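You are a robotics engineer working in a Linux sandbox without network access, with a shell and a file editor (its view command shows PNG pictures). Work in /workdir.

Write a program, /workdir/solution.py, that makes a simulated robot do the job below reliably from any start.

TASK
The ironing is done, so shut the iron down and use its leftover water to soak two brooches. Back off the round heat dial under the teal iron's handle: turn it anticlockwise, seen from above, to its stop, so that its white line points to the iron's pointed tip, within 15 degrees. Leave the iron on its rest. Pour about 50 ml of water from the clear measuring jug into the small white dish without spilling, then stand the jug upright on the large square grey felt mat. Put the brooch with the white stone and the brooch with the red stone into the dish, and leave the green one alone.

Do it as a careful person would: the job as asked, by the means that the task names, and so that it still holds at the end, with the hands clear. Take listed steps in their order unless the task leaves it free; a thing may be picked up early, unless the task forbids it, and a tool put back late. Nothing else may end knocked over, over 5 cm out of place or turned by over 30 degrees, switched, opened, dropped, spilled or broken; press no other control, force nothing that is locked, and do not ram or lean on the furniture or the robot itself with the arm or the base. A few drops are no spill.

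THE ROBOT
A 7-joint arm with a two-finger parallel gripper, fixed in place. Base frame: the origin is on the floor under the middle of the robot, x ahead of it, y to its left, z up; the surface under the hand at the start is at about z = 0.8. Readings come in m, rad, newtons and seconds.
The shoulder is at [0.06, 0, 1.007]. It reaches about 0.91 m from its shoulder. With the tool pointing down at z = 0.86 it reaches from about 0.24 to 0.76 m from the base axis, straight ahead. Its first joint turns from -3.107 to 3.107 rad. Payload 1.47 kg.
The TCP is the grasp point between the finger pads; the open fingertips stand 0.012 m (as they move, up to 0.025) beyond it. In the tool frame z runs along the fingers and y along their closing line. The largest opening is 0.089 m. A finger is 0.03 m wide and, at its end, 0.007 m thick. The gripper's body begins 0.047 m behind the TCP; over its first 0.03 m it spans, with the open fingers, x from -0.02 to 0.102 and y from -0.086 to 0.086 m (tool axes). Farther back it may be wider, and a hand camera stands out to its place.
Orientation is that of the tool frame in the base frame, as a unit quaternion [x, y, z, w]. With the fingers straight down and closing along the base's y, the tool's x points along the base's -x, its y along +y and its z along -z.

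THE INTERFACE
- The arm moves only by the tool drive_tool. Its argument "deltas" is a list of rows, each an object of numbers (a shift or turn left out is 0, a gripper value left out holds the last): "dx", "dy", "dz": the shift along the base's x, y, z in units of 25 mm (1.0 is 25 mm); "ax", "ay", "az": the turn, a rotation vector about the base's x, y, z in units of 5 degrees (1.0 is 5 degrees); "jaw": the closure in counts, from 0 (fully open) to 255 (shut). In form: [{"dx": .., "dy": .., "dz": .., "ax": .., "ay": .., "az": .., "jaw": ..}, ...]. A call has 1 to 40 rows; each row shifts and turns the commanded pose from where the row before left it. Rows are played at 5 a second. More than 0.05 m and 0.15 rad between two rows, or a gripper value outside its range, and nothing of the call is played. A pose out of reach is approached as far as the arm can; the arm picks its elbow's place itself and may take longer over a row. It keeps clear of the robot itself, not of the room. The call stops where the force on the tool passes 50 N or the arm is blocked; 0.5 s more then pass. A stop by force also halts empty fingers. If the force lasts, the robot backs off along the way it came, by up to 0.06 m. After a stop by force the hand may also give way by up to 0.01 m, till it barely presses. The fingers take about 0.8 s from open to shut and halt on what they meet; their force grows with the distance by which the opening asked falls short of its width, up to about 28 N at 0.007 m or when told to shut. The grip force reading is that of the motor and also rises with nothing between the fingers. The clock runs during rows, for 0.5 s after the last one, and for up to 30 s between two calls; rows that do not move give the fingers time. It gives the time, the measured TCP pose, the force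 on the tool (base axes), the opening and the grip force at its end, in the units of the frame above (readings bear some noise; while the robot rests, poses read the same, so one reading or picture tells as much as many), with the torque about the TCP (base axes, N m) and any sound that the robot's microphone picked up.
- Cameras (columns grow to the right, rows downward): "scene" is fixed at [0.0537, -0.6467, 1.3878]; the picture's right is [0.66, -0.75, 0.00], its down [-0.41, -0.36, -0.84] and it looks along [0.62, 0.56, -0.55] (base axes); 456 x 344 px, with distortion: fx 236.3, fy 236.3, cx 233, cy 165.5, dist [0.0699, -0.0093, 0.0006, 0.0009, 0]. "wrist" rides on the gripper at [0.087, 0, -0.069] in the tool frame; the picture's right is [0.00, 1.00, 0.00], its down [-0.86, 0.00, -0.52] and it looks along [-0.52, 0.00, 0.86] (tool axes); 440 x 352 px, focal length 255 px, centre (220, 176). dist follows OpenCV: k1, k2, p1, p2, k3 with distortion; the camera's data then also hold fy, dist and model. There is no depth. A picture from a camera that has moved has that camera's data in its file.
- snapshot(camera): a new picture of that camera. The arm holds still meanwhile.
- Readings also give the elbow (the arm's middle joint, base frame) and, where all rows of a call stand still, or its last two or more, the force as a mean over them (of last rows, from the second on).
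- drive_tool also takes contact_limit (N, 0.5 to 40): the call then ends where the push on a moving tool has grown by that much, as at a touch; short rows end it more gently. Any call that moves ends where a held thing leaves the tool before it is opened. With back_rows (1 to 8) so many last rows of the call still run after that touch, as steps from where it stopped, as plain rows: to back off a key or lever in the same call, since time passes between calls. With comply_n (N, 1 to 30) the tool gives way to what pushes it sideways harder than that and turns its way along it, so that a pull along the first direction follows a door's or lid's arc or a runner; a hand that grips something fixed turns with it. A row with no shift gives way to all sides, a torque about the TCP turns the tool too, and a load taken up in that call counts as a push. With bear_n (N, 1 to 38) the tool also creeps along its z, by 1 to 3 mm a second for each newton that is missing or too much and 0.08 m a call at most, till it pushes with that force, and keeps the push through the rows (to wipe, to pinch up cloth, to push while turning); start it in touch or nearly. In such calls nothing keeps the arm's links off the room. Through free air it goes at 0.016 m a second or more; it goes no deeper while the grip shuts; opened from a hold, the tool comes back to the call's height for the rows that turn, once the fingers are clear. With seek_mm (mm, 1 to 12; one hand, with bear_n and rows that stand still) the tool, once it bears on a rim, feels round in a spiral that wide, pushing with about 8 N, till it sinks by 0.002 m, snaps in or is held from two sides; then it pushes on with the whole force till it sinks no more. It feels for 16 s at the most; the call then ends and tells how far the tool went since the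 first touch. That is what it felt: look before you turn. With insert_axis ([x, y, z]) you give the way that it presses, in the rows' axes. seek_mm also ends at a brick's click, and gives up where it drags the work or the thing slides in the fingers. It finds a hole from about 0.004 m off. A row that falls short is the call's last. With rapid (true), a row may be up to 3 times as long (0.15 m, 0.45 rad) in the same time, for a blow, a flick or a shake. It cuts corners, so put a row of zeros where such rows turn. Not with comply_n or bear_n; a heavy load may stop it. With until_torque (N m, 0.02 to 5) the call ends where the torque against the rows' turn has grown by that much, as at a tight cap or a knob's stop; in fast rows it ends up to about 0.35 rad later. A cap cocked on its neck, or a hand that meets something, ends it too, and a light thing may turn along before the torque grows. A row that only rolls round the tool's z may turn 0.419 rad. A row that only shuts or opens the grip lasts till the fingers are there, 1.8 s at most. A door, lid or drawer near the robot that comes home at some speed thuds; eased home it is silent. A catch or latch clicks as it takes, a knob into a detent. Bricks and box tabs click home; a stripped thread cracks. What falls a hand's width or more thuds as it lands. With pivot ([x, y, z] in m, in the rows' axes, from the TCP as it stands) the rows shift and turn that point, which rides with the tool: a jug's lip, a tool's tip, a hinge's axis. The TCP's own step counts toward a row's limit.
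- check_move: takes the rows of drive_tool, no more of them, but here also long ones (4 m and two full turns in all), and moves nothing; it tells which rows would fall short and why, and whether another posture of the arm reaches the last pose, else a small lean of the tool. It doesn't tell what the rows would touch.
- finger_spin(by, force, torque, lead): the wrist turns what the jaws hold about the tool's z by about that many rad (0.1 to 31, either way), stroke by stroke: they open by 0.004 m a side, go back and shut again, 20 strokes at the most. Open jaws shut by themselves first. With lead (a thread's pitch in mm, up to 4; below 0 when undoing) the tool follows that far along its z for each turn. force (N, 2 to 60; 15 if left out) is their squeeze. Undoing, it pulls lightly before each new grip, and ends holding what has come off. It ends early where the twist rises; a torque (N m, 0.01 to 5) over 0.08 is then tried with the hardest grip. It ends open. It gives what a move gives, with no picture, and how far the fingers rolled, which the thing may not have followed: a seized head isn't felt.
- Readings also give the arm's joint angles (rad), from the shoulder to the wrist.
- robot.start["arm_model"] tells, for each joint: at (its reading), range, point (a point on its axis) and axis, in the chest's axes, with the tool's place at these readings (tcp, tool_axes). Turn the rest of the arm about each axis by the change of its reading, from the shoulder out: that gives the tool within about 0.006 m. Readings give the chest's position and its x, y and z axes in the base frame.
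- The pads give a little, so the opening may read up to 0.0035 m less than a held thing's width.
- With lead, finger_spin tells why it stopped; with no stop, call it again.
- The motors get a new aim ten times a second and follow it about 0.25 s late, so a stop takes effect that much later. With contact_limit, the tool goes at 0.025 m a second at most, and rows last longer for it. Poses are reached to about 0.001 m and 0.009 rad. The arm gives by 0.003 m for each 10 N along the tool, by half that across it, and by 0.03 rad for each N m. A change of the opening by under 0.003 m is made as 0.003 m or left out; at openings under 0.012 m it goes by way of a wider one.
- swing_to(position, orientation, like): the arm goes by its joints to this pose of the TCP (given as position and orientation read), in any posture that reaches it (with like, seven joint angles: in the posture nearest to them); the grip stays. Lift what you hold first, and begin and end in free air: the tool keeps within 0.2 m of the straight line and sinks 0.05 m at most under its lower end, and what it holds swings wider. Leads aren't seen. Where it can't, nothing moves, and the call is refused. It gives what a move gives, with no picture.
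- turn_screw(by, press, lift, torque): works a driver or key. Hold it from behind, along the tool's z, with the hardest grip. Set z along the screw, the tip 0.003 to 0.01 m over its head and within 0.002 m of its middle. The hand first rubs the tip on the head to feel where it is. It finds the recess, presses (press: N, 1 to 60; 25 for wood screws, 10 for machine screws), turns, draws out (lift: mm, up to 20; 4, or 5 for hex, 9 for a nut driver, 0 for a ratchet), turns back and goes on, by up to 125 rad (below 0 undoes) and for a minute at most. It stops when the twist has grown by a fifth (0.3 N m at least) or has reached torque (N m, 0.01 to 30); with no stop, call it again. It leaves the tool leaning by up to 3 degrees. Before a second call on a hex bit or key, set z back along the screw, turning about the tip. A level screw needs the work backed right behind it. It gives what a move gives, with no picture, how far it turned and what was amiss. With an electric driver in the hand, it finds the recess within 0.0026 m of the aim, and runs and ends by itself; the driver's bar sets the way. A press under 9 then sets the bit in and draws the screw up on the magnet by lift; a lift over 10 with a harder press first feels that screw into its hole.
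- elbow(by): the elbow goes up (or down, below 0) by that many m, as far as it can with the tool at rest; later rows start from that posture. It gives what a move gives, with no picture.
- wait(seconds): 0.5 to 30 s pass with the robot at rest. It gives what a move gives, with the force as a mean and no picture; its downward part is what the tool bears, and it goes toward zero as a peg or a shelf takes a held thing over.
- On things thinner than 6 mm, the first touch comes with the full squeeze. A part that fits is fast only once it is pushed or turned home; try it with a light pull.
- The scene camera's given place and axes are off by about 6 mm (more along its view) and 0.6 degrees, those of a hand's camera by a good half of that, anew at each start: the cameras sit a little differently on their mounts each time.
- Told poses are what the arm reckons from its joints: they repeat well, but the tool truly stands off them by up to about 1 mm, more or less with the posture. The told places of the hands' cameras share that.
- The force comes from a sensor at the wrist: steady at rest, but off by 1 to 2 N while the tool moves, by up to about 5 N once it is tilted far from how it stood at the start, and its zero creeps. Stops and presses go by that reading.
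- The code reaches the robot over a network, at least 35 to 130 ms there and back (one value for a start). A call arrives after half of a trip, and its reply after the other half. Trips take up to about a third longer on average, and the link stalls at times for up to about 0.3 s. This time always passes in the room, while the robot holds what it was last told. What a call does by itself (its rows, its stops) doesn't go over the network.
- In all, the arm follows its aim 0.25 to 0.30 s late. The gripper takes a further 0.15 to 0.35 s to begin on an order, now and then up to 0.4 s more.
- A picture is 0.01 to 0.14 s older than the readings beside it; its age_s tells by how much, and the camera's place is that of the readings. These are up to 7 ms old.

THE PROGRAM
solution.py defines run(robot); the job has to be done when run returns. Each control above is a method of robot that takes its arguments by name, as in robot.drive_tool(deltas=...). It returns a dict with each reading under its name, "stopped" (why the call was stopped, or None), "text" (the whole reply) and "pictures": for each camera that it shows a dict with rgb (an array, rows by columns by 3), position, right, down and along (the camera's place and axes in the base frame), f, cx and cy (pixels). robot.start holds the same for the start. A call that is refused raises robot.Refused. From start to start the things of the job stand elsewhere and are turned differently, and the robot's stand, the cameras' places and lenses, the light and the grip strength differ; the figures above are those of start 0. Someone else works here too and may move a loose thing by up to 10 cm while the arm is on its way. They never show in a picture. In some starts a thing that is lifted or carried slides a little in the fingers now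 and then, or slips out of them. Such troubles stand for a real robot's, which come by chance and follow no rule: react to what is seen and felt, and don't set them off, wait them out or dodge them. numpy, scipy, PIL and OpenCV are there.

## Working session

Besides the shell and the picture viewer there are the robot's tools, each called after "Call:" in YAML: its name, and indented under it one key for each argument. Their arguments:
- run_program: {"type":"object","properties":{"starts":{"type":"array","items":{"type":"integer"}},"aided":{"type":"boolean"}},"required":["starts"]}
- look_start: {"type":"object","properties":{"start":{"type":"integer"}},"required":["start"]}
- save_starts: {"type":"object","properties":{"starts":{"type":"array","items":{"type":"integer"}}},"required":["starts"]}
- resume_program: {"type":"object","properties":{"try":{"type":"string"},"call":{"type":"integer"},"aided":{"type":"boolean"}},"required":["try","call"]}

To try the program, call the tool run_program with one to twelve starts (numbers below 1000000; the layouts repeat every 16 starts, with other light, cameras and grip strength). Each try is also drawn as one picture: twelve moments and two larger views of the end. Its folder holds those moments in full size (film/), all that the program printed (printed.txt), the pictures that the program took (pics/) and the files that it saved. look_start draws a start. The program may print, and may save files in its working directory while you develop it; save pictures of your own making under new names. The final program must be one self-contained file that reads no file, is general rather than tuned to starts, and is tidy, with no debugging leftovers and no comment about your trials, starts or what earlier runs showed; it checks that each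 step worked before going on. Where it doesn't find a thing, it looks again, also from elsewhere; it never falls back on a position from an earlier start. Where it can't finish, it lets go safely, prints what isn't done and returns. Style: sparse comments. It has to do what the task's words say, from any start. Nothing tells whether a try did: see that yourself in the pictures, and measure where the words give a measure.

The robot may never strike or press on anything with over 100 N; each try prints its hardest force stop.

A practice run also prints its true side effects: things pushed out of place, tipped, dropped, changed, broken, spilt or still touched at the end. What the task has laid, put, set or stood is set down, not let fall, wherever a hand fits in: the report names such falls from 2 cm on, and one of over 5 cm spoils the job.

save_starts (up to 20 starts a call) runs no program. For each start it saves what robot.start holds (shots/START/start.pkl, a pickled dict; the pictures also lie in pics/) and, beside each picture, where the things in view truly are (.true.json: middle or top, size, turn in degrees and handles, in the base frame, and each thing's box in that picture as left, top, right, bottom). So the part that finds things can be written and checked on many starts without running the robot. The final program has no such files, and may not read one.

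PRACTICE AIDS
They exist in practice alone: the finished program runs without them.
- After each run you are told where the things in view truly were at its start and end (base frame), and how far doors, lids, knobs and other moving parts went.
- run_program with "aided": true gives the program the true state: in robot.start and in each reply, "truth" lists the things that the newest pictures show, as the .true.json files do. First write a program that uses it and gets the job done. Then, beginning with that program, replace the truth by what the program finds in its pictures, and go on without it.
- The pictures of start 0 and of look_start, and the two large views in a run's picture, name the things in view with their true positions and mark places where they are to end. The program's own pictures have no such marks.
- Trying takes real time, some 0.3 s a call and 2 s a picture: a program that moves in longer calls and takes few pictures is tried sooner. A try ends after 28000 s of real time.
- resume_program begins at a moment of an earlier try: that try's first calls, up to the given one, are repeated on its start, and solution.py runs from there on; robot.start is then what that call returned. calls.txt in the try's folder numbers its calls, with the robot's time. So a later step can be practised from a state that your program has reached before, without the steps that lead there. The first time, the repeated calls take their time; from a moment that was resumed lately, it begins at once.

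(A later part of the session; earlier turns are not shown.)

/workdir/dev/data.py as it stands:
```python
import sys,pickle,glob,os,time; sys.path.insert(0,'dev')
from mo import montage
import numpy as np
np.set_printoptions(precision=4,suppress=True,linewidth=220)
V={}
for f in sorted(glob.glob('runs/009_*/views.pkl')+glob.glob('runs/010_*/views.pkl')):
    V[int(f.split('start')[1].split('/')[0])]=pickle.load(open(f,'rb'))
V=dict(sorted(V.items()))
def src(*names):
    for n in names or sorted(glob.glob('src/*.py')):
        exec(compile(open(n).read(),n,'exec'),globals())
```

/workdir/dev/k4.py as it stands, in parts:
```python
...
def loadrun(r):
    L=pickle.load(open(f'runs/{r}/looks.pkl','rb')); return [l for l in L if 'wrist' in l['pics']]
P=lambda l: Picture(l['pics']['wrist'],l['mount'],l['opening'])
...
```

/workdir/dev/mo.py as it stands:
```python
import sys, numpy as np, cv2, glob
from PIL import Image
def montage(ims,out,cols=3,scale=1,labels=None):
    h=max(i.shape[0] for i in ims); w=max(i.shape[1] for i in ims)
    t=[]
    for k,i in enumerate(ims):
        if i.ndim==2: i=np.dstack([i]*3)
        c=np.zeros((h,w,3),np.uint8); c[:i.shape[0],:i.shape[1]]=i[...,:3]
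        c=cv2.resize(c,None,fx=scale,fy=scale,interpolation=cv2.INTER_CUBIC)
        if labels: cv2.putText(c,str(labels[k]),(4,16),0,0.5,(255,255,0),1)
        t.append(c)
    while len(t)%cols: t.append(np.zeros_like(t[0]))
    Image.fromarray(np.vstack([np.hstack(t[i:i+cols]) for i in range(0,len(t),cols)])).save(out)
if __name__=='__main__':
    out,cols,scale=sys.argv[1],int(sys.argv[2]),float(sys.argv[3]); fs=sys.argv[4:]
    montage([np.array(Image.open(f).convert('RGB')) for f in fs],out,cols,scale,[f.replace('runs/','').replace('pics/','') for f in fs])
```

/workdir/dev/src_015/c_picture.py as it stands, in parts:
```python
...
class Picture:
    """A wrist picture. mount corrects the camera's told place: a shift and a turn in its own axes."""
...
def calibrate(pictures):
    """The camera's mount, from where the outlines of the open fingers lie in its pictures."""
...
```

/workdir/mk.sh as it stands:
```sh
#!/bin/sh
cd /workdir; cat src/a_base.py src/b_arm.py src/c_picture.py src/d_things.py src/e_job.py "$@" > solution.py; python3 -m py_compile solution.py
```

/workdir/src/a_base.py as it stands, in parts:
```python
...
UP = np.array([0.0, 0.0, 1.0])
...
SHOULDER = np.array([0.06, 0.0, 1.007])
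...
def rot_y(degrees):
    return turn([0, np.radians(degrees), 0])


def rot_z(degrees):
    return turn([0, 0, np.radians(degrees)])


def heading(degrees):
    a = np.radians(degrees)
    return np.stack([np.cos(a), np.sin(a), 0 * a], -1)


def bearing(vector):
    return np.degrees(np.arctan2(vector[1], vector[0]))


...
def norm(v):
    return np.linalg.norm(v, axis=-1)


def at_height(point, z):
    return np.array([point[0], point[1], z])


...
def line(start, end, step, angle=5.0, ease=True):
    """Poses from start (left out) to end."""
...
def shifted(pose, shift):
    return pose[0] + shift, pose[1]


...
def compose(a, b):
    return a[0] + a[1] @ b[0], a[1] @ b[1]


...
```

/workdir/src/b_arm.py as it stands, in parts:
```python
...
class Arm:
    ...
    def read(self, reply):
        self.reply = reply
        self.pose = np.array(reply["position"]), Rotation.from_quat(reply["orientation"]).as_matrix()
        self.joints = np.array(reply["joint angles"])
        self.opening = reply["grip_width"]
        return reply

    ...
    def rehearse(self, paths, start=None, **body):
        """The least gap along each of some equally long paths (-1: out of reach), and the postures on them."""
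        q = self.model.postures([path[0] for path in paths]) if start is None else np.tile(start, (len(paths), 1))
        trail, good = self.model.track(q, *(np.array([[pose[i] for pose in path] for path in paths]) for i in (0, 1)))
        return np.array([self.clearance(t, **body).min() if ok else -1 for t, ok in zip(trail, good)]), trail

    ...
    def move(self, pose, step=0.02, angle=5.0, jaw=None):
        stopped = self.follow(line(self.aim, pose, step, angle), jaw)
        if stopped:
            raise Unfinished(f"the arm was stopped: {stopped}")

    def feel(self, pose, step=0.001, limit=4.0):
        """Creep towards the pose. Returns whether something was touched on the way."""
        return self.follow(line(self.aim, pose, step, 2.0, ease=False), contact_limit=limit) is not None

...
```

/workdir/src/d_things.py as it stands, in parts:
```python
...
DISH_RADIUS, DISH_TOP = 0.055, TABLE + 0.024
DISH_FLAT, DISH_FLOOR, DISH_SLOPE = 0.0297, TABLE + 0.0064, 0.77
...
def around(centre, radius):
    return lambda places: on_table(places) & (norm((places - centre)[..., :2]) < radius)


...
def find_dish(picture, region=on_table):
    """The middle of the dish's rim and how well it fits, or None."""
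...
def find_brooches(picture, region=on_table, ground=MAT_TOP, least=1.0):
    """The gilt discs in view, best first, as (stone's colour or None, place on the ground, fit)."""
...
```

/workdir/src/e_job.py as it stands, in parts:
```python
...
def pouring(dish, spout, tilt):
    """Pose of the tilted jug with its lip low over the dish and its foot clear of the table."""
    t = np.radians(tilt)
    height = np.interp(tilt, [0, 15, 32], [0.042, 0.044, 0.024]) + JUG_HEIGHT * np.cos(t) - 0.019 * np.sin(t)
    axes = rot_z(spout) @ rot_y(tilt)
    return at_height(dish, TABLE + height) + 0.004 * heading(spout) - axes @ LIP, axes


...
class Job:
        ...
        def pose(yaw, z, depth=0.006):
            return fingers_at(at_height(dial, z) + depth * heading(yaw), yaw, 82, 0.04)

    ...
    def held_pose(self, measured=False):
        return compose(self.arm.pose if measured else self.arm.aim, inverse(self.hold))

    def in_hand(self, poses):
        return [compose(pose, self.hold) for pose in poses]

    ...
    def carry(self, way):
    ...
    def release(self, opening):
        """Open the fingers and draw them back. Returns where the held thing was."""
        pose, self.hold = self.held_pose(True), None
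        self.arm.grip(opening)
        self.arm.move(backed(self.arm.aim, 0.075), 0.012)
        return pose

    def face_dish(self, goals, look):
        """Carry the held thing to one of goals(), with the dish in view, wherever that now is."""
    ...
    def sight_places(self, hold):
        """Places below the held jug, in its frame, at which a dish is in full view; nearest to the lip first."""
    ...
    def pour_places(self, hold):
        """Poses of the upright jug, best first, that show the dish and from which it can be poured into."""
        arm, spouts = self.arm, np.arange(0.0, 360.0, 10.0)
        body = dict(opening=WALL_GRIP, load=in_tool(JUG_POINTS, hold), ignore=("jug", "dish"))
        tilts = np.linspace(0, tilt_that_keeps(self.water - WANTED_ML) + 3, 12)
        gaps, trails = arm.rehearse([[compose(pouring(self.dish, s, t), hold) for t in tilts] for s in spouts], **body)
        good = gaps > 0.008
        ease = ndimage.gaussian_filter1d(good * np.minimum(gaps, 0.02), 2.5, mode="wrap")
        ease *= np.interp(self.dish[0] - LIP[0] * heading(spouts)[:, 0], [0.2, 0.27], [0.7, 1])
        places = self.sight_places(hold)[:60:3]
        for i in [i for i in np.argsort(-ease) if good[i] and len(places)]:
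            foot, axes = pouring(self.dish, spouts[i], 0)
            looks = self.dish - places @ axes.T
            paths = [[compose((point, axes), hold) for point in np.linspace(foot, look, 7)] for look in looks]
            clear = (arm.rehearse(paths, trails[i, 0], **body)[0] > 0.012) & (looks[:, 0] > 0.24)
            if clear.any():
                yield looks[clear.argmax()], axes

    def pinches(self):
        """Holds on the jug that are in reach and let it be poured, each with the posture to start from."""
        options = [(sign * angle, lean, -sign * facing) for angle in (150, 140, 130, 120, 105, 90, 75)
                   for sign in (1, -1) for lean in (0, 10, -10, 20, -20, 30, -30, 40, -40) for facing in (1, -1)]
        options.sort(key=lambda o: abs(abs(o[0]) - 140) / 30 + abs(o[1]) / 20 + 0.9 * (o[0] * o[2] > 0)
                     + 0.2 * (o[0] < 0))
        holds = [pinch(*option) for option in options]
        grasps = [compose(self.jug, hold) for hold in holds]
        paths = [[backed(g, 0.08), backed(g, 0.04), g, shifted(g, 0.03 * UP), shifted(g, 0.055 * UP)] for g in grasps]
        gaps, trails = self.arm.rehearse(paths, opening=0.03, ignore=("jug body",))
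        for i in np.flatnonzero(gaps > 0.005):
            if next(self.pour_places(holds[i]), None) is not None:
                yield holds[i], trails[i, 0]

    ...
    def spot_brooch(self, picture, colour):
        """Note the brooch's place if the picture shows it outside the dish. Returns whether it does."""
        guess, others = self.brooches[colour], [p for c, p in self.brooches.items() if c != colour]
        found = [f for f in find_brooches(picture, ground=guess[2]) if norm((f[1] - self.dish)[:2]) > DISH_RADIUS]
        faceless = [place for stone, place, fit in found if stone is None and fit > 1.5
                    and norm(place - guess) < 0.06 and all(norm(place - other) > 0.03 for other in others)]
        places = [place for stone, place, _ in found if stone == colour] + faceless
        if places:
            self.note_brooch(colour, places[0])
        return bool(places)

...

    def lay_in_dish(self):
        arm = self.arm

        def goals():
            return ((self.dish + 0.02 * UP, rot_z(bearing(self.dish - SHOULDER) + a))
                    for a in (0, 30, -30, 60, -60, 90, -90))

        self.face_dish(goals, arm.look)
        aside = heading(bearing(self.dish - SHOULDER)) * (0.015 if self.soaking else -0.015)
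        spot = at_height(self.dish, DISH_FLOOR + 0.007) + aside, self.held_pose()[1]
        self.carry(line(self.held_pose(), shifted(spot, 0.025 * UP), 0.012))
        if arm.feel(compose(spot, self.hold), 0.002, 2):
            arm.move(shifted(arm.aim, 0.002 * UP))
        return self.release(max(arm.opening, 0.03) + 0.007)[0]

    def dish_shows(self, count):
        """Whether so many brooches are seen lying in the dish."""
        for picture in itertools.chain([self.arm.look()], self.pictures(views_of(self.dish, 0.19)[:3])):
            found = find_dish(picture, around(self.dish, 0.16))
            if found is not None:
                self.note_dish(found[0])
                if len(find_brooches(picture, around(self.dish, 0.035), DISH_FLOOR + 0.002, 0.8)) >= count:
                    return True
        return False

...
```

```bash
cd /workdir && python3 - <<'E'
s=open('src/e_job.py').read()
old=s[s.index("        places = self.sight_places(hold)[:60:3]"):s.index("    def pinches(self):")]
new='''        order = [i for i in np.argsort(-ease) if good[i]]
        sights = self.sight_places(hold)
        for places, i in itertools.product((sights[sights[:, 2] > -0.02][:40:2], sights[:60:3]), order):
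            foot, axes = pouring(self.dish, spouts[i], 0)
            looks = self.dish - places @ axes.T
            looks = looks[looks[:, 0] > 0.24]
            paths = [[compose((point, axes), hold) for point in np.linspace(foot, look, 7)] for look in looks]
            if paths and (clear := arm.rehearse(paths, trails[i, 0], **body)[0] > 0.012).any():
                yield looks[clear.argmax()], axes

'''
s=s.replace(old,new)
old=s[s.index("    def lay_in_dish(self):"):s.index("    def dish_shows(self")]
new='''    def lay_in_dish(self):
        arm = self.arm

        def spot(axes):
            aside = heading(bearing(axes[:, 0])) * (0.015 if self.soaking else -0.015)
            return at_height(self.dish, DISH_FLOOR + 0.007) + aside, axes

        def goals():
            poses = [(self.dish + 0.02 * UP, rot_z(bearing(self.dish - SHOULDER)) @ rot_y(lean) @ rot_z(a))
                     for lean in (0, 8, 16, 24) for a in (0, 30, -30, 60, -60, 90, -90)]
            paths = [self.in_hand([pose, spot(pose[1])]) for pose in poses]
            return itertools.compress(poses, arm.rehearse(paths, ignore=("dish", "table", "mat"))[0] > 0.005)

        self.face_dish(goals, arm.look)
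        low = spot(self.held_pose()[1])
        self.carry(line(self.held_pose(), shifted(low, 0.025 * UP), 0.012))
        if arm.feel(compose(low, self.hold), 0.002, 2):
            arm.move(shifted(arm.aim, 0.002 * UP))
        return self.release(max(arm.opening, 0.03) + 0.007)[0]

'''
s=s.replace(old,new)
open('src/e_job.py','w').write(s)
E
python3 dev/dry.py "range(1,16)" | cut -c1-170
```

```text
start 1
   hold 140 lean 10 cam az 82 marks seen 0.78
   spout 100 look [0.3269 0.4137 0.842 ] foot [0.2736 0.2553 0.842 ]
   mark 180 dish 52 jug [-0.15   -0.09   -0.0002] b [0.015, 0.015, 0.681] maxh 0.045 calls 112 rows 873 4s
start 2
   hold 140 lean 3 cam az 85 marks seen 0.8
   spout 0 look [0.427 0.235 0.842] foot [0.2803 0.315  0.842 ]
   mark 180 dish 52 jug [-0.15   -0.09   -0.0002] b [0.015, 0.015, 0.606] maxh 0.045 calls 114 rows 955 3s
start 3
   hold -140 lean 3 cam az -85 marks seen 0.46
   spout 70 look [0.2492 0.0885 0.842 ] foot [ 0.2742 -0.0767  0.842 ]
   mark 180 dish 52 jug [-0.15   -0.09   -0.0002] b [0.015, 0.015, 0.496] maxh 0.045 calls 112 rows 854 2s
start 4
   hold 140 lean 3 cam az 85 marks seen 0.8
   spout 0 look [0.52  0.12  0.842] foot [0.3733 0.2    0.842 ]
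   mark 180 dish 52 jug [-0.15   -0.09   -0.0002] b [0.015, 0.015, 0.506] maxh 0.045 calls 112 rows 857 3s
start 5
   hold 140 lean 3 cam az 85 marks seen 0.8
   spout 90 look [0.346 0.337 0.842] foot [0.266  0.1903 0.842 ]
   mark 180 dish 52 jug [-0.15   -0.09   -0.0002] b [0.015, 0.015, 0.69] maxh 0.045 calls 113 rows 875 4s
start 6
   hold 105 lean 10 cam az 47 marks seen 0.89
   spout 140 look [0.3158 0.4018 0.842 ] foot [0.3051 0.2541 0.842 ]
   mark 180 dish 52 jug [-0.15   -0.09   -0.0002] b [0.015, 0.015, 0.689] maxh 0.045 calls 114 rows 871 4s
start 7
   hold -140 lean 3 cam az -85 marks seen 0.46
   spout 70 look [0.2553 0.2799 0.842 ] foot [0.2342 0.0463 0.842 ]
   mark 180 dish 52 jug [-0.15   -0.09   -0.0002] b [0.015, 0.015, 0.572] maxh 0.045 calls 121 rows 908 3s
start 8
   hold 150 lean 3 cam az 95 marks seen 0.87
   spout -90 look [ 0.258 -0.199  0.842] foot [ 0.318  -0.0123  0.842 ]
   mark 180 dish 52 jug [-0.15   -0.12   -0.0002] b [0.015, 0.015, 0.442] maxh 0.045 calls 113 rows 891 2s
start 9
   hold -150 lean 20 cam az -90 marks seen 0.69
   spout 90 look [0.256 0.476 0.842] foot [0.276  0.2293 0.842 ]
   mark 180 dish 52 jug [-0.15   -0.09   -0.0002] b [0.015, 0.015, 0.648] maxh 0.045 calls 122 rows 945 3s
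start 10
   hold -140 lean 3 cam az -85 marks seen 0.46
   spout 70 look [0.2573 0.3819 0.842 ] foot [0.2362 0.1483 0.842 ]
   mark 180 dish 52 jug [-0.15   -0.09   -0.0002] b [0.015, 0.015, 0.625] maxh 0.045 calls 120 rows 918 3s
start 11
   hold -140 lean 10 cam az -82 marks seen 0.62
   spout 30 look [0.3773 0.2673 0.842 ] foot [0.2902 0.1247 0.842 ]
   mark 180 dish 52 jug [-0.15   -0.09   -0.0002] b [0.015, 0.015, 0.529] maxh 0.045 calls 120 rows 1159 3s
start 12
   hold -140 lean 3 cam az -85 marks seen 0.46
   spout 80 look [0.2547 0.332  0.842 ] foot [0.2744 0.0983 0.842 ]
   mark 180 dish 52 jug [-0.15   -0.09   -0.0002] b [0.015, 0.015, 0.608] maxh 0.045 calls 120 rows 920 3s
start 13
   hold -140 lean 3 cam az -85 marks seen 0.46
   spout 60 look [0.2967 0.0543 0.842 ] foot [ 0.2926 -0.1128  0.842 ]
   mark 180 dish 52 jug [-0.15   -0.12   -0.0002] b [0.015, 0.015, 0.422] maxh 0.045 calls 111 rows 883 3s
start 14
   hold 140 lean 3 cam az 85 marks seen 0.8
   spout 0 look [0.436 0.207 0.842] foot [0.2893 0.287  0.842 ]
   mark 180 dish 52 jug [-0.15   -0.09   -0.0002] b [0.015, 0.015, 0.656] maxh 0.045 calls 116 rows 920 3s
start 15
   hold -140 lean 3 cam az -85 marks seen 0.46
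   spout 30 look [0.4223 0.2973 0.842 ] foot [0.3352 0.1546 0.842 ]
   mark 180 dish 52 jug [-0.15   -0.09   -0.0002] b [0.015, 0.015, 0.6] maxh 0.045 calls 112 rows 860 3s
```

```bash
cd /workdir && for ev in "[('jug',40,'drop'),('white',20,'drop')]" "[('jug',30,'slide'),('red',45,'drop')]" "[('jug',6,'drop'),('jug',170,'drop'),('white',3,'drop')]" "[('jug',260,'drop')]"; do echo "== $ev"; python3 dev/dry.py "[1,3,6,9,11,14]" "$ev" | cut -c1-170 | grep -v -e hold -e spout; done
```

```text
== [('jug',40,'drop'),('white',20,'drop')]
start 1
   event ['jug', -1, 'drop']
   event ['white', -1, 'drop']
   mark 180 dish 52 jug [-0.15   -0.09   -0.0002] b [0.015, 0.015, 0.681] maxh 0.045 calls 139 rows 970 5s
start 3
   event ['jug', -1, 'drop']
   event ['white', -1, 'drop']
   mark 180 dish 52 jug [-0.15   -0.09   -0.0002] b [0.015, 0.015, 0.496] maxh 0.045 calls 138 rows 1012 3s
start 6
   event ['jug', -1, 'drop']
   event ['white', -1, 'drop']
   mark 180 dish 52 jug [-0.15   -0.09   -0.0002] b [0.015, 0.015, 0.689] maxh 0.045 calls 140 rows 1008 4s
start 9
   event ['jug', -1, 'drop']
   event ['white', -1, 'drop']
   mark 180 dish 52 jug [-0.15   -0.09   -0.0002] b [0.015, 0.015, 0.648] maxh 0.045 calls 140 rows 965 5s
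start 11
   event ['jug', -1, 'drop']
   event ['white', -1, 'drop']
   mark 180 dish 52 jug [-0.15   -0.09   -0.0002] b [0.015, 0.015, 0.529] maxh 0.045 calls 146 rows 1265 4s
start 14
   event ['jug', -1, 'drop']
   event ['white', -1, 'drop']
   mark 180 dish 52 jug [-0.15   -0.09   -0.0002] b [0.015, 0.015, 0.656] maxh 0.045 calls 140 rows 1013 4s
== [('jug',30,'slide'),('red',45,'drop')]
start 1
   event ['jug', -1, 'slide']
   event ['red', -1, 'drop']
   mark 180 dish 52 jug [-0.15   -0.09   -0.0002] b [0.015, 0.015, 0.681] maxh 0.045 calls 113 rows 867 4s
start 3
   event ['jug', -1, 'slide']
   mark 180 dish 52 jug [-0.15   -0.09   -0.0002] b [0.015, 0.015, 0.496] maxh 0.045 calls 112 rows 854 3s
start 6
   event ['jug', -1, 'slide']
   event ['red', -1, 'drop']
   mark 180 dish 52 jug [-0.15   -0.09   -0.0002] b [0.015, 0.015, 0.689] maxh 0.045 calls 114 rows 865 4s
start 9
   event ['jug', -1, 'slide']
   event ['red', -1, 'drop']
   mark 180 dish 52 jug [-0.15   -0.09   -0.0002] b [0.015, 0.015, 0.648] maxh 0.045 calls 123 rows 942 3s
start 11
   event ['jug', -1, 'slide']
   mark 180 dish 52 jug [-0.15   -0.09   -0.0002] b [0.015, 0.015, 0.529] maxh 0.045 calls 120 rows 1159 3s
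start 14
   event ['jug', -1, 'slide']
   event ['red', -1, 'drop']
   mark 180 dish 52 jug [-0.15   -0.09   -0.0002] b [0.015, 0.015, 0.656] maxh 0.045 calls 117 rows 917 2s
== [('jug',6,'drop'),('jug',170,'drop'),('white',3,'drop')]
start 1
   event ['jug', -1, 'drop']
   event ['jug', -7, 'drop']
   event ['white', -1, 'drop']
Stopped: could not put the white brooch into the dish. Not done: soak the white brooch; soak the red brooch; clear the hand
   mark 180 dish 46 jug [-0.15   -0.09   -0.0002] b [0.478, 0.323, 0.681] maxh 0.087 calls 201 rows 1018 5s
start 3
   event ['jug', -1, 'drop']
   event ['jug', -21, 'drop']
   event ['white', -1, 'drop']
Stopped: could not put the white brooch into the dish. Not done: soak the white brooch; soak the red brooch; clear the hand
   mark 180 dish 46 jug [-0.15   -0.09   -0.0002] b [0.365, 0.196, 0.496] maxh 0.087 calls 200 rows 1053 4s
start 6
   event ['jug', -1, 'drop']
   event ['jug', -9, 'drop']
   event ['white', -1, 'drop']
Stopped: could not put the white brooch into the dish. Not done: soak the white brooch; soak the red brooch; clear the hand
   mark 180 dish 46 jug [-0.15   -0.09   -0.0002] b [0.487, 0.332, 0.689] maxh 0.087 calls 204 rows 1044 4s
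start 9
   event ['jug', -1, 'drop']
   event ['jug', -45, 'drop']
   event ['white', -1, 'drop']
Stopped: could not put the white brooch into the dish. Not done: soak the white brooch; soak the red brooch; clear the hand
   mark 180 dish 46 jug [-0.15   -0.09   -0.0002] b [0.441, 0.288, 0.648] maxh 0.087 calls 206 rows 1053 5s
start 11
   event ['jug', -1, 'drop']
   event ['jug', -1, 'drop']
   event ['white', -1, 'drop']
Stopped: could not put the white brooch into the dish. Not done: soak the white brooch; soak the red brooch; clear the hand
   mark 180 dish 52 jug [-0.15   -0.09   -0.0002] b [0.35, 0.182, 0.529] maxh 0.087 calls 210 rows 1248 5s
start 14
   event ['jug', -1, 'drop']
   event ['jug', -1, 'drop']
   event ['white', -1, 'drop']
Stopped: could not put the white brooch into the dish. Not done: soak the white brooch; soak the red brooch; clear the hand
   mark 180 dish 46 jug [-0.15   -0.09   -0.0002] b [0.434, 0.294, 0.656] maxh 0.087 calls 197 rows 995 4s
== [('jug',260,'drop')]
start 1
   event ['jug', -1, 'drop']
   mark 180 dish 46 jug [-0.15   -0.09   -0.0002] b [0.015, 0.015, 0.681] maxh 0.045 calls 127 rows 917 5s
start 3
   event ['jug', -10, 'drop']
   mark 180 dish 46 jug [-0.15   -0.09   -0.0002] b [0.015, 0.015, 0.496] maxh 0.045 calls 125 rows 928 3s
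start 6
   event ['jug', -1, 'drop']
   mark 180 dish 46 jug [-0.15   -0.09   -0.0002] b [0.015, 0.015, 0.689] maxh 0.045 calls 129 rows 944 3s
start 9
   event ['jug', -1, 'drop']
   mark 180 dish 46 jug [-0.15   -0.09   -0.0002] b [0.015, 0.015, 0.648] maxh 0.045 calls 128 rows 907 4s
start 11
   event ['jug', -1, 'drop']
   mark 180 dish 52 jug [-0.15   -0.09   -0.0002] b [0.015, 0.015, 0.529] maxh 0.045 calls 131 rows 1151 4s
start 14
   event ['jug', -1, 'drop']
   mark 180 dish 46 jug [-0.15   -0.09   -0.0002] b [0.015, 0.015, 0.656] maxh 0.045 calls 125 rows 889 3s
```

```bash
cd /workdir && cat > dev/chk_survey.py <<'E'
exec(open('dev/data.py').read()); src()
for n,v in V.items():
    pics=v['pics'] if 'pics' in v else None
    if n==1: print(v.keys(), type(pics))
    break
E
python3 dev/chk_survey.py; ls dev; cat dev/k4.py | head -30
```

```text
dict_keys(['S3', 'S2', 'S1', 'scene', 'J1', 'J2', 'J3', 'J4', 'D0', 'D1', 'D2', 'B1', 'B2', 'B3', 'E1', 'start', 'truth']) <class 'NoneType'>
c1.py
chk_survey.py
data.py
dry.py
e1.py
e2.py
e3.py
e4.py
e5.py
e6.py
e7.py
fake.py
k1.py
k2.py
k3.py
k4.py
k5.py
k6.py
kin0.py
lib0.py
lib1.py
lk.py
m1.py
m2.py
m3.py
mo.py
mont.py
mv.py
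p1.py
plan.py
sim.py
src_015
t1.py
t2.py
t3.py
t4.py
t5.py
t6.py
v1.py
v10.py
v11.py
v12.py
v2.py
v3.py
v4.py
v5.py
v6.py
v7.py
v8.py
v9.py
vis.py
w1.py
wrap.py
exec(open('dev/data.py').read()); src()
def loadrun(r):
    L=pickle.load(open(f'runs/{r}/looks.pkl','rb')); return [l for l in L if 'wrist' in l['pics']]
P=lambda l: Picture(l['pics']['wrist'],l['mount'],l['opening'])
def tj(l): return next((t for t in l['truth'] if t['name']=='measuring jug'),None)
def tpose(T,z): return at_height(np.array(T['centre'])-0.0148*heading(T['yaw']),z),rot_z(T['yaw']+180)
if __name__=='__main__':
  for s in (1,3,4,8,9):
    L=loadrun(f'015_start{s}'); i=[k for k,l in enumerate(L) if l['hold'] is not None and l['opening']<0.01]; i0=i[1] if s==9 else i[0]
    hold0=L[i0]['hold']; 
    for k,z in ((i0-3,.8),(i0-2,.8),(i[-1]+1,.812)):
        p=P(L[k]); T=tj(L[k]); jug=tpose(T,z); j,f=fit_marks(p,scale_marks(),jug,hold0[0],STANDING,1.5)
        neg=[fit_marks(p,scale_marks(),(jug[0]+.07*heading(a),jug[1]),hold0[0],STANDING,1.5)[1] for a in range(0,360,90)]
        r=find_jug(p,around(jug[0],.14),z,0)
        print(s,L[k]['n'],round(f,2),np.round((j[0]-jug[0])*1e3,1),round(wrap(bearing(j[1][:,0])-T['yaw']-180),1),'neg',np.round(neg,2),'rim',round(r[2],2),np.round((r[0]-jug[0])*1e3,1)[:2],round(wrap(r[1]-T['yaw']-180),1))
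    for LAMBDA,SHARP in ((0.003,1),(0.02,6),(0.04,6)):
        l=L[i0-2]; p=P(l); jug=compose(l['pose'],inverse(hold0)); jug=(at_height(jug[0],.8),rot_z(bearing(jug[1][:,0])))
        marks=learn_marks(p,jug); hold=compose(inverse(jug),l['pose']); out=[]
        for l in L[i0-1:i[-1]+1]:
            (foot,ax),f=fit_marks(P(l),marks,compose(l['pose'],inverse(hold)),hold[0],HELD,0.9); hold=compose(inverse((foot,ax)),l['pose'])
            pt=np.degrees(np.arctan2(-ax[2,0],ax[2,2])); n=compose(l['pose'],inverse(hold0))[1]; pn=np.degrees(np.arctan2(-n[2,0],n[2,2]))
            out.append(f'{pt-pn:.2f}'+'*'*int(pn>20))
        print('   ',LAMBDA,' '.join(out))
    LAMBDA,SHARP=0.02,6
    for l in L[i[-1]+1:]:
        if l['dish'] is not None and norm((l['pose'][0]-l['dish'])[:2])<0.04 and l['hold'] is None:
            print('    soak',l['n'],[(c,np.round(q-l['dish'],3),round(f,2)) for c,q,f in find_brooches(P(l),around(l['dish'],0.06),DISH_FLOOR+0.004)])
```

```bash
cd /workdir && cat > dev/chk_survey.py <<'E'
exec(open('dev/k4.py').read().split("if __name__")[0])
for n,v in V.items():
    pics=[v[k] for k in ('S1','S2','S3')]
    pics=[p['wrist'] if 'wrist' in p else p for p in pics]
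    mount,fit=calibrate([Picture(p,np.zeros(6)) for p in pics])
    out=[]
    t=time.time()
    for p in pics:
        out.append([(c,np.round(q[:2],3).tolist(),round(f,1)) for c,q,f in find_brooches(Picture(p,mount))])
    print(n,round(fit,2),out,f'{time.time()-t:.1f}s')
for s in (1,3,4,8,9):
    L=loadrun(f'015_start{s}')
    for l in L:
        if l['dish'] is not None and norm((l['pose'][0]-l['dish'])[:2])<0.04 and l['hold'] is None:
            p=P(l); f=find_dish(p,around(l['dish'],.16))
            print(s,l['n'],f and round(f[1],1),[(c,np.round(q-l['dish'],3)[:2].tolist(),round(f,2)) for c,q,f in find_brooches(p,around(l['dish'],0.035),DISH_FLOOR+0.002,0.5)])
E
python3 dev/chk_survey.py
```

```text
Traceback (most recent call last):
  File "/workdir/dev/chk_survey.py", line 5, in <module>
    mount,fit=calibrate([Picture(p,np.zeros(6)) for p in pics])
                         ~~~~~~~^^^^^^^^^^^^^^^
  File "src/c_picture.py", line 55, in __init__
    self.rgb = np.asarray(data["rgb"], np.float32)
                          ~~~~^^^^^^^
KeyError: 'rgb'
```

```bash
cd /workdir && python3 - <<'E'
exec(open('dev/data.py').read())
v=V[1]; print({k:(list(x.keys())[:8] if isinstance(x,dict) else type(x)) for k,x in v.items() if k in('S1','start')})
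E
```

```text
{'S1': ['pic', 'o', 'truth'], 'start': ['stopped', 'text', 'time', 'position', 'orientation', 'wrist_force', 'torque', 'grip_width']}
```

```bash
cd /workdir && sed -i "s/p\['wrist'\] if 'wrist' in p else p for/p['pic'] for/" dev/chk_survey.py && python3 dev/chk_survey.py
```

```text
1 2.17 [[('red', [0.518, 0.121], 2.2), ('white', [0.69, 0.1], 2.0), (None, [0.773, 0.491], 1.3)], [('red', [0.52, 0.119], 2.7), ('green', [0.749, -0.161], 2.4), ('white', [0.689, 0.1], 2.0)], [('red', [0.519, 0.121], 2.1), (None, [0.197, 0.211], 1.5), (None, [0.228, 0.385], 1.1)]] 0.5s
2 2.15 [[('red', [0.476, 0.109], 2.7), ('white', [0.648, 0.089], 2.5), (None, [0.811, 0.498], 2.1), (None, [0.767, 0.489], 1.8)], [('white', [0.647, 0.089], 3.0), ('green', [0.707, -0.17], 3.0), (None, [0.845, -0.461], 2.5), (None, [0.845, -0.397], 2.4), (None, [0.476, 0.167], 1.2), (None, [0.396, 0.008], 1.2)], [('red', [0.479, 0.109], 2.6), (None, [0.218, -0.037], 1.2), ('white', [0.219, -0.065], 1.1), (None, [0.218, -0.001], 1.1)]] 0.5s
3 2.72 [[('red', [0.491, 0.014], 2.6), ('white', [0.661, -0.008], 2.1), (None, [0.771, 0.396], 1.6)], [('red', [0.492, 0.01], 2.9), ('white', [0.661, -0.009], 2.9), ('green', [0.72, -0.268], 2.6)], [('red', [0.492, 0.012], 2.4), (None, [0.225, -0.036], 1.1)]] 0.5s
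4 2.22 [[('red', [0.492, 0.062], 2.1), ('white', [0.663, 0.04], 1.6), (None, [0.774, 0.443], 1.6)], [('white', [0.664, 0.039], 2.4), ('green', [0.724, -0.221], 2.2), ('red', [0.495, 0.056], 2.0), (None, [0.86, -0.447], 2.0), (None, [0.596, 0.15], 1.1), (None, [0.418, -0.127], 1.1)], [('red', [0.494, 0.059], 1.9), (None, [0.223, -0.086], 1.1)]] 0.5s
5 2.43 [[('red', [0.533, 0.06], 2.2), (None, [0.814, 0.45], 1.7), (None, [0.77, 0.442], 1.6), ('white', [0.705, 0.04], 1.5)], [('red', [0.535, 0.057], 2.6), ('green', [0.765, -0.22], 2.1), ('white', [0.704, 0.04], 2.0), (None, [0.457, -0.163], 1.1), (None, [0.458, -0.096], 1.1), (None, [0.457, -0.207], 1.0)], [('red', [0.535, 0.06], 2.0)]] 0.4s
6 2.36 [[('red', [0.515, 0.097], 2.5), ('white', [0.686, 0.075], 2.2), (None, [0.595, 0.159], 1.4), (None, [0.622, 0.158], 1.4), (None, [0.641, 0.159], 1.3)], [('red', [0.519, 0.095], 2.9), ('green', [0.746, -0.186], 2.6), ('white', [0.689, 0.076], 2.5), (None, [0.601, 0.152], 1.5), (None, [0.564, 0.153], 1.3), (None, [0.646, 0.152], 1.3), (None, [0.541, 0.153], 1.3)], [('red', [0.517, 0.094], 2.2), (None, [0.221, -0.08], 1.1)]] 0.5s
7 2.38 [[('red', [0.52, 0.096], 2.7), ('white', [0.692, 0.075], 2.5), (None, [0.777, 0.447], 1.6), (None, [0.607, 0.159], 1.3), (None, [0.65, 0.159], 1.2)], [('red', [0.521, 0.095], 3.1), ('green', [0.752, -0.185], 2.9), ('white', [0.692, 0.077], 2.7), (None, [0.604, 0.153], 1.5), (None, [0.561, 0.153], 1.4), (None, [0.648, 0.152], 1.3), (None, [0.626, 0.153], 1.3), (None, [0.541, 0.152], 1.2)], [('red', [0.521, 0.095], 2.5)]] 0.5s
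8 2.38 [[('red', [0.515, 0.096], 2.4), ('white', [0.685, 0.075], 2.1), (None, [0.823, 0.452], 1.6), (None, [0.768, 0.448], 1.4), (None, [0.601, 0.159], 1.0)], [('red', [0.517, 0.094], 2.6), ('white', [0.687, 0.075], 2.6), ('green', [0.746, -0.186], 2.4), (None, [0.596, 0.152], 1.3), (None, [0.558, 0.153], 1.2), (None, [0.651, 0.152], 1.0)], [('red', [0.517, 0.095], 2.2)]] 0.5s
9 1.8 [[('red', [0.495, 0.111], 1.7), ('white', [0.667, 0.09], 1.4)], [('red', [0.498, 0.108], 2.1), ('green', [0.727, -0.171], 2.0), ('white', [0.667, 0.089], 2.0), (None, [0.867, -0.399], 1.7)], [('red', [0.498, 0.11], 1.6), (None, [0.199, 0.276], 1.1), (None, [0.227, 0.355], 1.0)]] 0.5s
10 2.22 [[('red', [0.481, 0.059], 2.6), ('white', [0.652, 0.039], 2.4), (None, [0.82, 0.449], 1.8), (None, [0.769, 0.442], 1.8)], [('white', [0.651, 0.039], 2.9), ('green', [0.712, -0.22], 2.8), (None, [0.852, -0.446], 2.3), (None, [0.597, 0.149], 1.1), (None, [0.403, -0.042], 1.0)], [('red', [0.483, 0.06], 2.4), (None, [0.225, 0.15], 1.3), (None, [0.221, -0.073], 1.1)]] 0.5s
11 2.0 [[('red', [0.516, 0.094], 2.3), ('white', [0.686, 0.073], 1.9), (None, [0.771, 0.444], 1.7), (None, [0.582, 0.236], 1.5), (None, [0.632, 0.529], 1.3), (None, [0.595, 0.159], 1.2)], [('red', [0.52, 0.091], 2.8), ('green', [0.746, -0.187], 2.6), ('white', [0.688, 0.073], 2.5), (None, [0.557, 0.153], 1.5), (None, [0.598, 0.153], 1.5), (None, [0.622, 0.152], 1.3), (None, [0.64, 0.153], 1.3), (None, [0.442, -0.05], 1.2)], [('red', [0.518, 0.092], 2.1), (None, [0.222, -0.08], 1.1)]] 0.5s
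12 2.36 [[('red', [0.52, 0.049], 2.5), ('white', [0.691, 0.028], 2.1), (None, [0.774, 0.398], 1.7), (None, [0.649, 0.112], 1.6), (None, [0.602, 0.111], 1.5)], [('red', [0.521, 0.046], 2.8), ('green', [0.751, -0.231], 2.6), ('white', [0.69, 0.029], 2.5), (None, [0.599, 0.105], 1.5), (None, [0.562, 0.105], 1.5)], [('red', [0.521, 0.048], 2.3), (None, [0.222, 0.147], 1.2), (None, [0.558, 0.107], 1.1), (None, [0.227, -0.136], 1.0)]] 0.5s
13 2.62 [[('red', [0.483, 0.062], 2.5), ('white', [0.654, 0.041], 2.1), (None, [0.82, 0.451], 1.8)], [('white', [0.654, 0.041], 2.7), ('green', [0.714, -0.219], 2.6), (None, [0.853, -0.446], 2.4), (None, [0.273, -0.0], 1.0)], [('red', [0.484, 0.061], 2.3), (None, [0.222, -0.078], 1.1)]] 0.5s
14 1.79 [[('red', [0.544, 0.061], 2.4), ('white', [0.715, 0.04], 2.2), (None, [0.774, 0.444], 1.4)], [('red', [0.543, 0.061], 2.8), ('green', [0.774, -0.219], 2.6), ('white', [0.714, 0.041], 2.1)], [('red', [0.545, 0.061], 2.2)]] 0.5s
15 2.69 [[('red', [0.552, 0.01], 2.7), ('white', [0.722, -0.011], 2.3), (None, [0.772, 0.395], 1.6)], [('red', [0.551, 0.008], 2.9), ('green', [0.782, -0.271], 2.6), ('white', [0.721, -0.011], 2.6), (None, [0.599, 0.1], 1.1), (None, [0.559, 0.1], 1.1)], [('red', [0.552, 0.009], 2.6), (None, [0.464, 0.44], 1.3), (None, [0.202, 0.215], 1.1)]] 0.5s
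1 117 2.0 [('white', [-0.007, -0.014], 1.39)]
1 134 1.8 [('white', [-0.008, -0.015], 1.26), (None, [0.009, 0.014], 1.15)]
3 149 2.7 [('white', [-0.016, 0.003], 2.22)]
3 166 2.2 [('white', [-0.017, 0.003], 2.11), (None, [0.023, -0.016], 0.94)]
4 132 2.5 [(None, [-0.014, -0.008], 2.01), (None, [-0.028, -0.02], 0.81)]
4 149 2.0 [('white', [-0.014, -0.009], 1.52), ('red', [0.014, 0.006], 1.47), (None, [-0.033, -0.011], 0.72)]
8 115 2.5 [('white', [-0.015, 0.005], 1.87)]
8 132 2.1 [('white', [-0.016, 0.006], 1.63), ('red', [0.015, -0.005], 1.36), (None, [-0.009, -0.014], 0.72)]
9 151 2.1 [(None, [-0.009, -0.015], 1.32)]
9 168 1.6 [('white', [-0.01, -0.016], 1.32), (None, [0.009, 0.014], 1.21)]
```

```bash
cd /workdir && python3 - <<'E'
s=open('src/e_job.py').read()
s=s.replace("""        found = [f for f in find_brooches(picture, ground=guess[2]) if norm((f[1] - self.dish)[:2]) > DISH_RADIUS]
""","""        found = [f for f in find_brooches(picture, around(guess, 0.25), guess[2], 1.15)
                 if norm((f[1] - self.dish)[:2]) > DISH_RADIUS]
""")
open('src/e_job.py','w').write(s)
E
python3 dev/dry.py "[1]" | tail -1; ./mk.sh dev/wrap.py
```

```text
   mark 180 dish 52 jug [-0.15   -0.09   -0.0002] b [0.015, 0.015, 0.681] maxh 0.045 calls 112 rows 873 4s
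```

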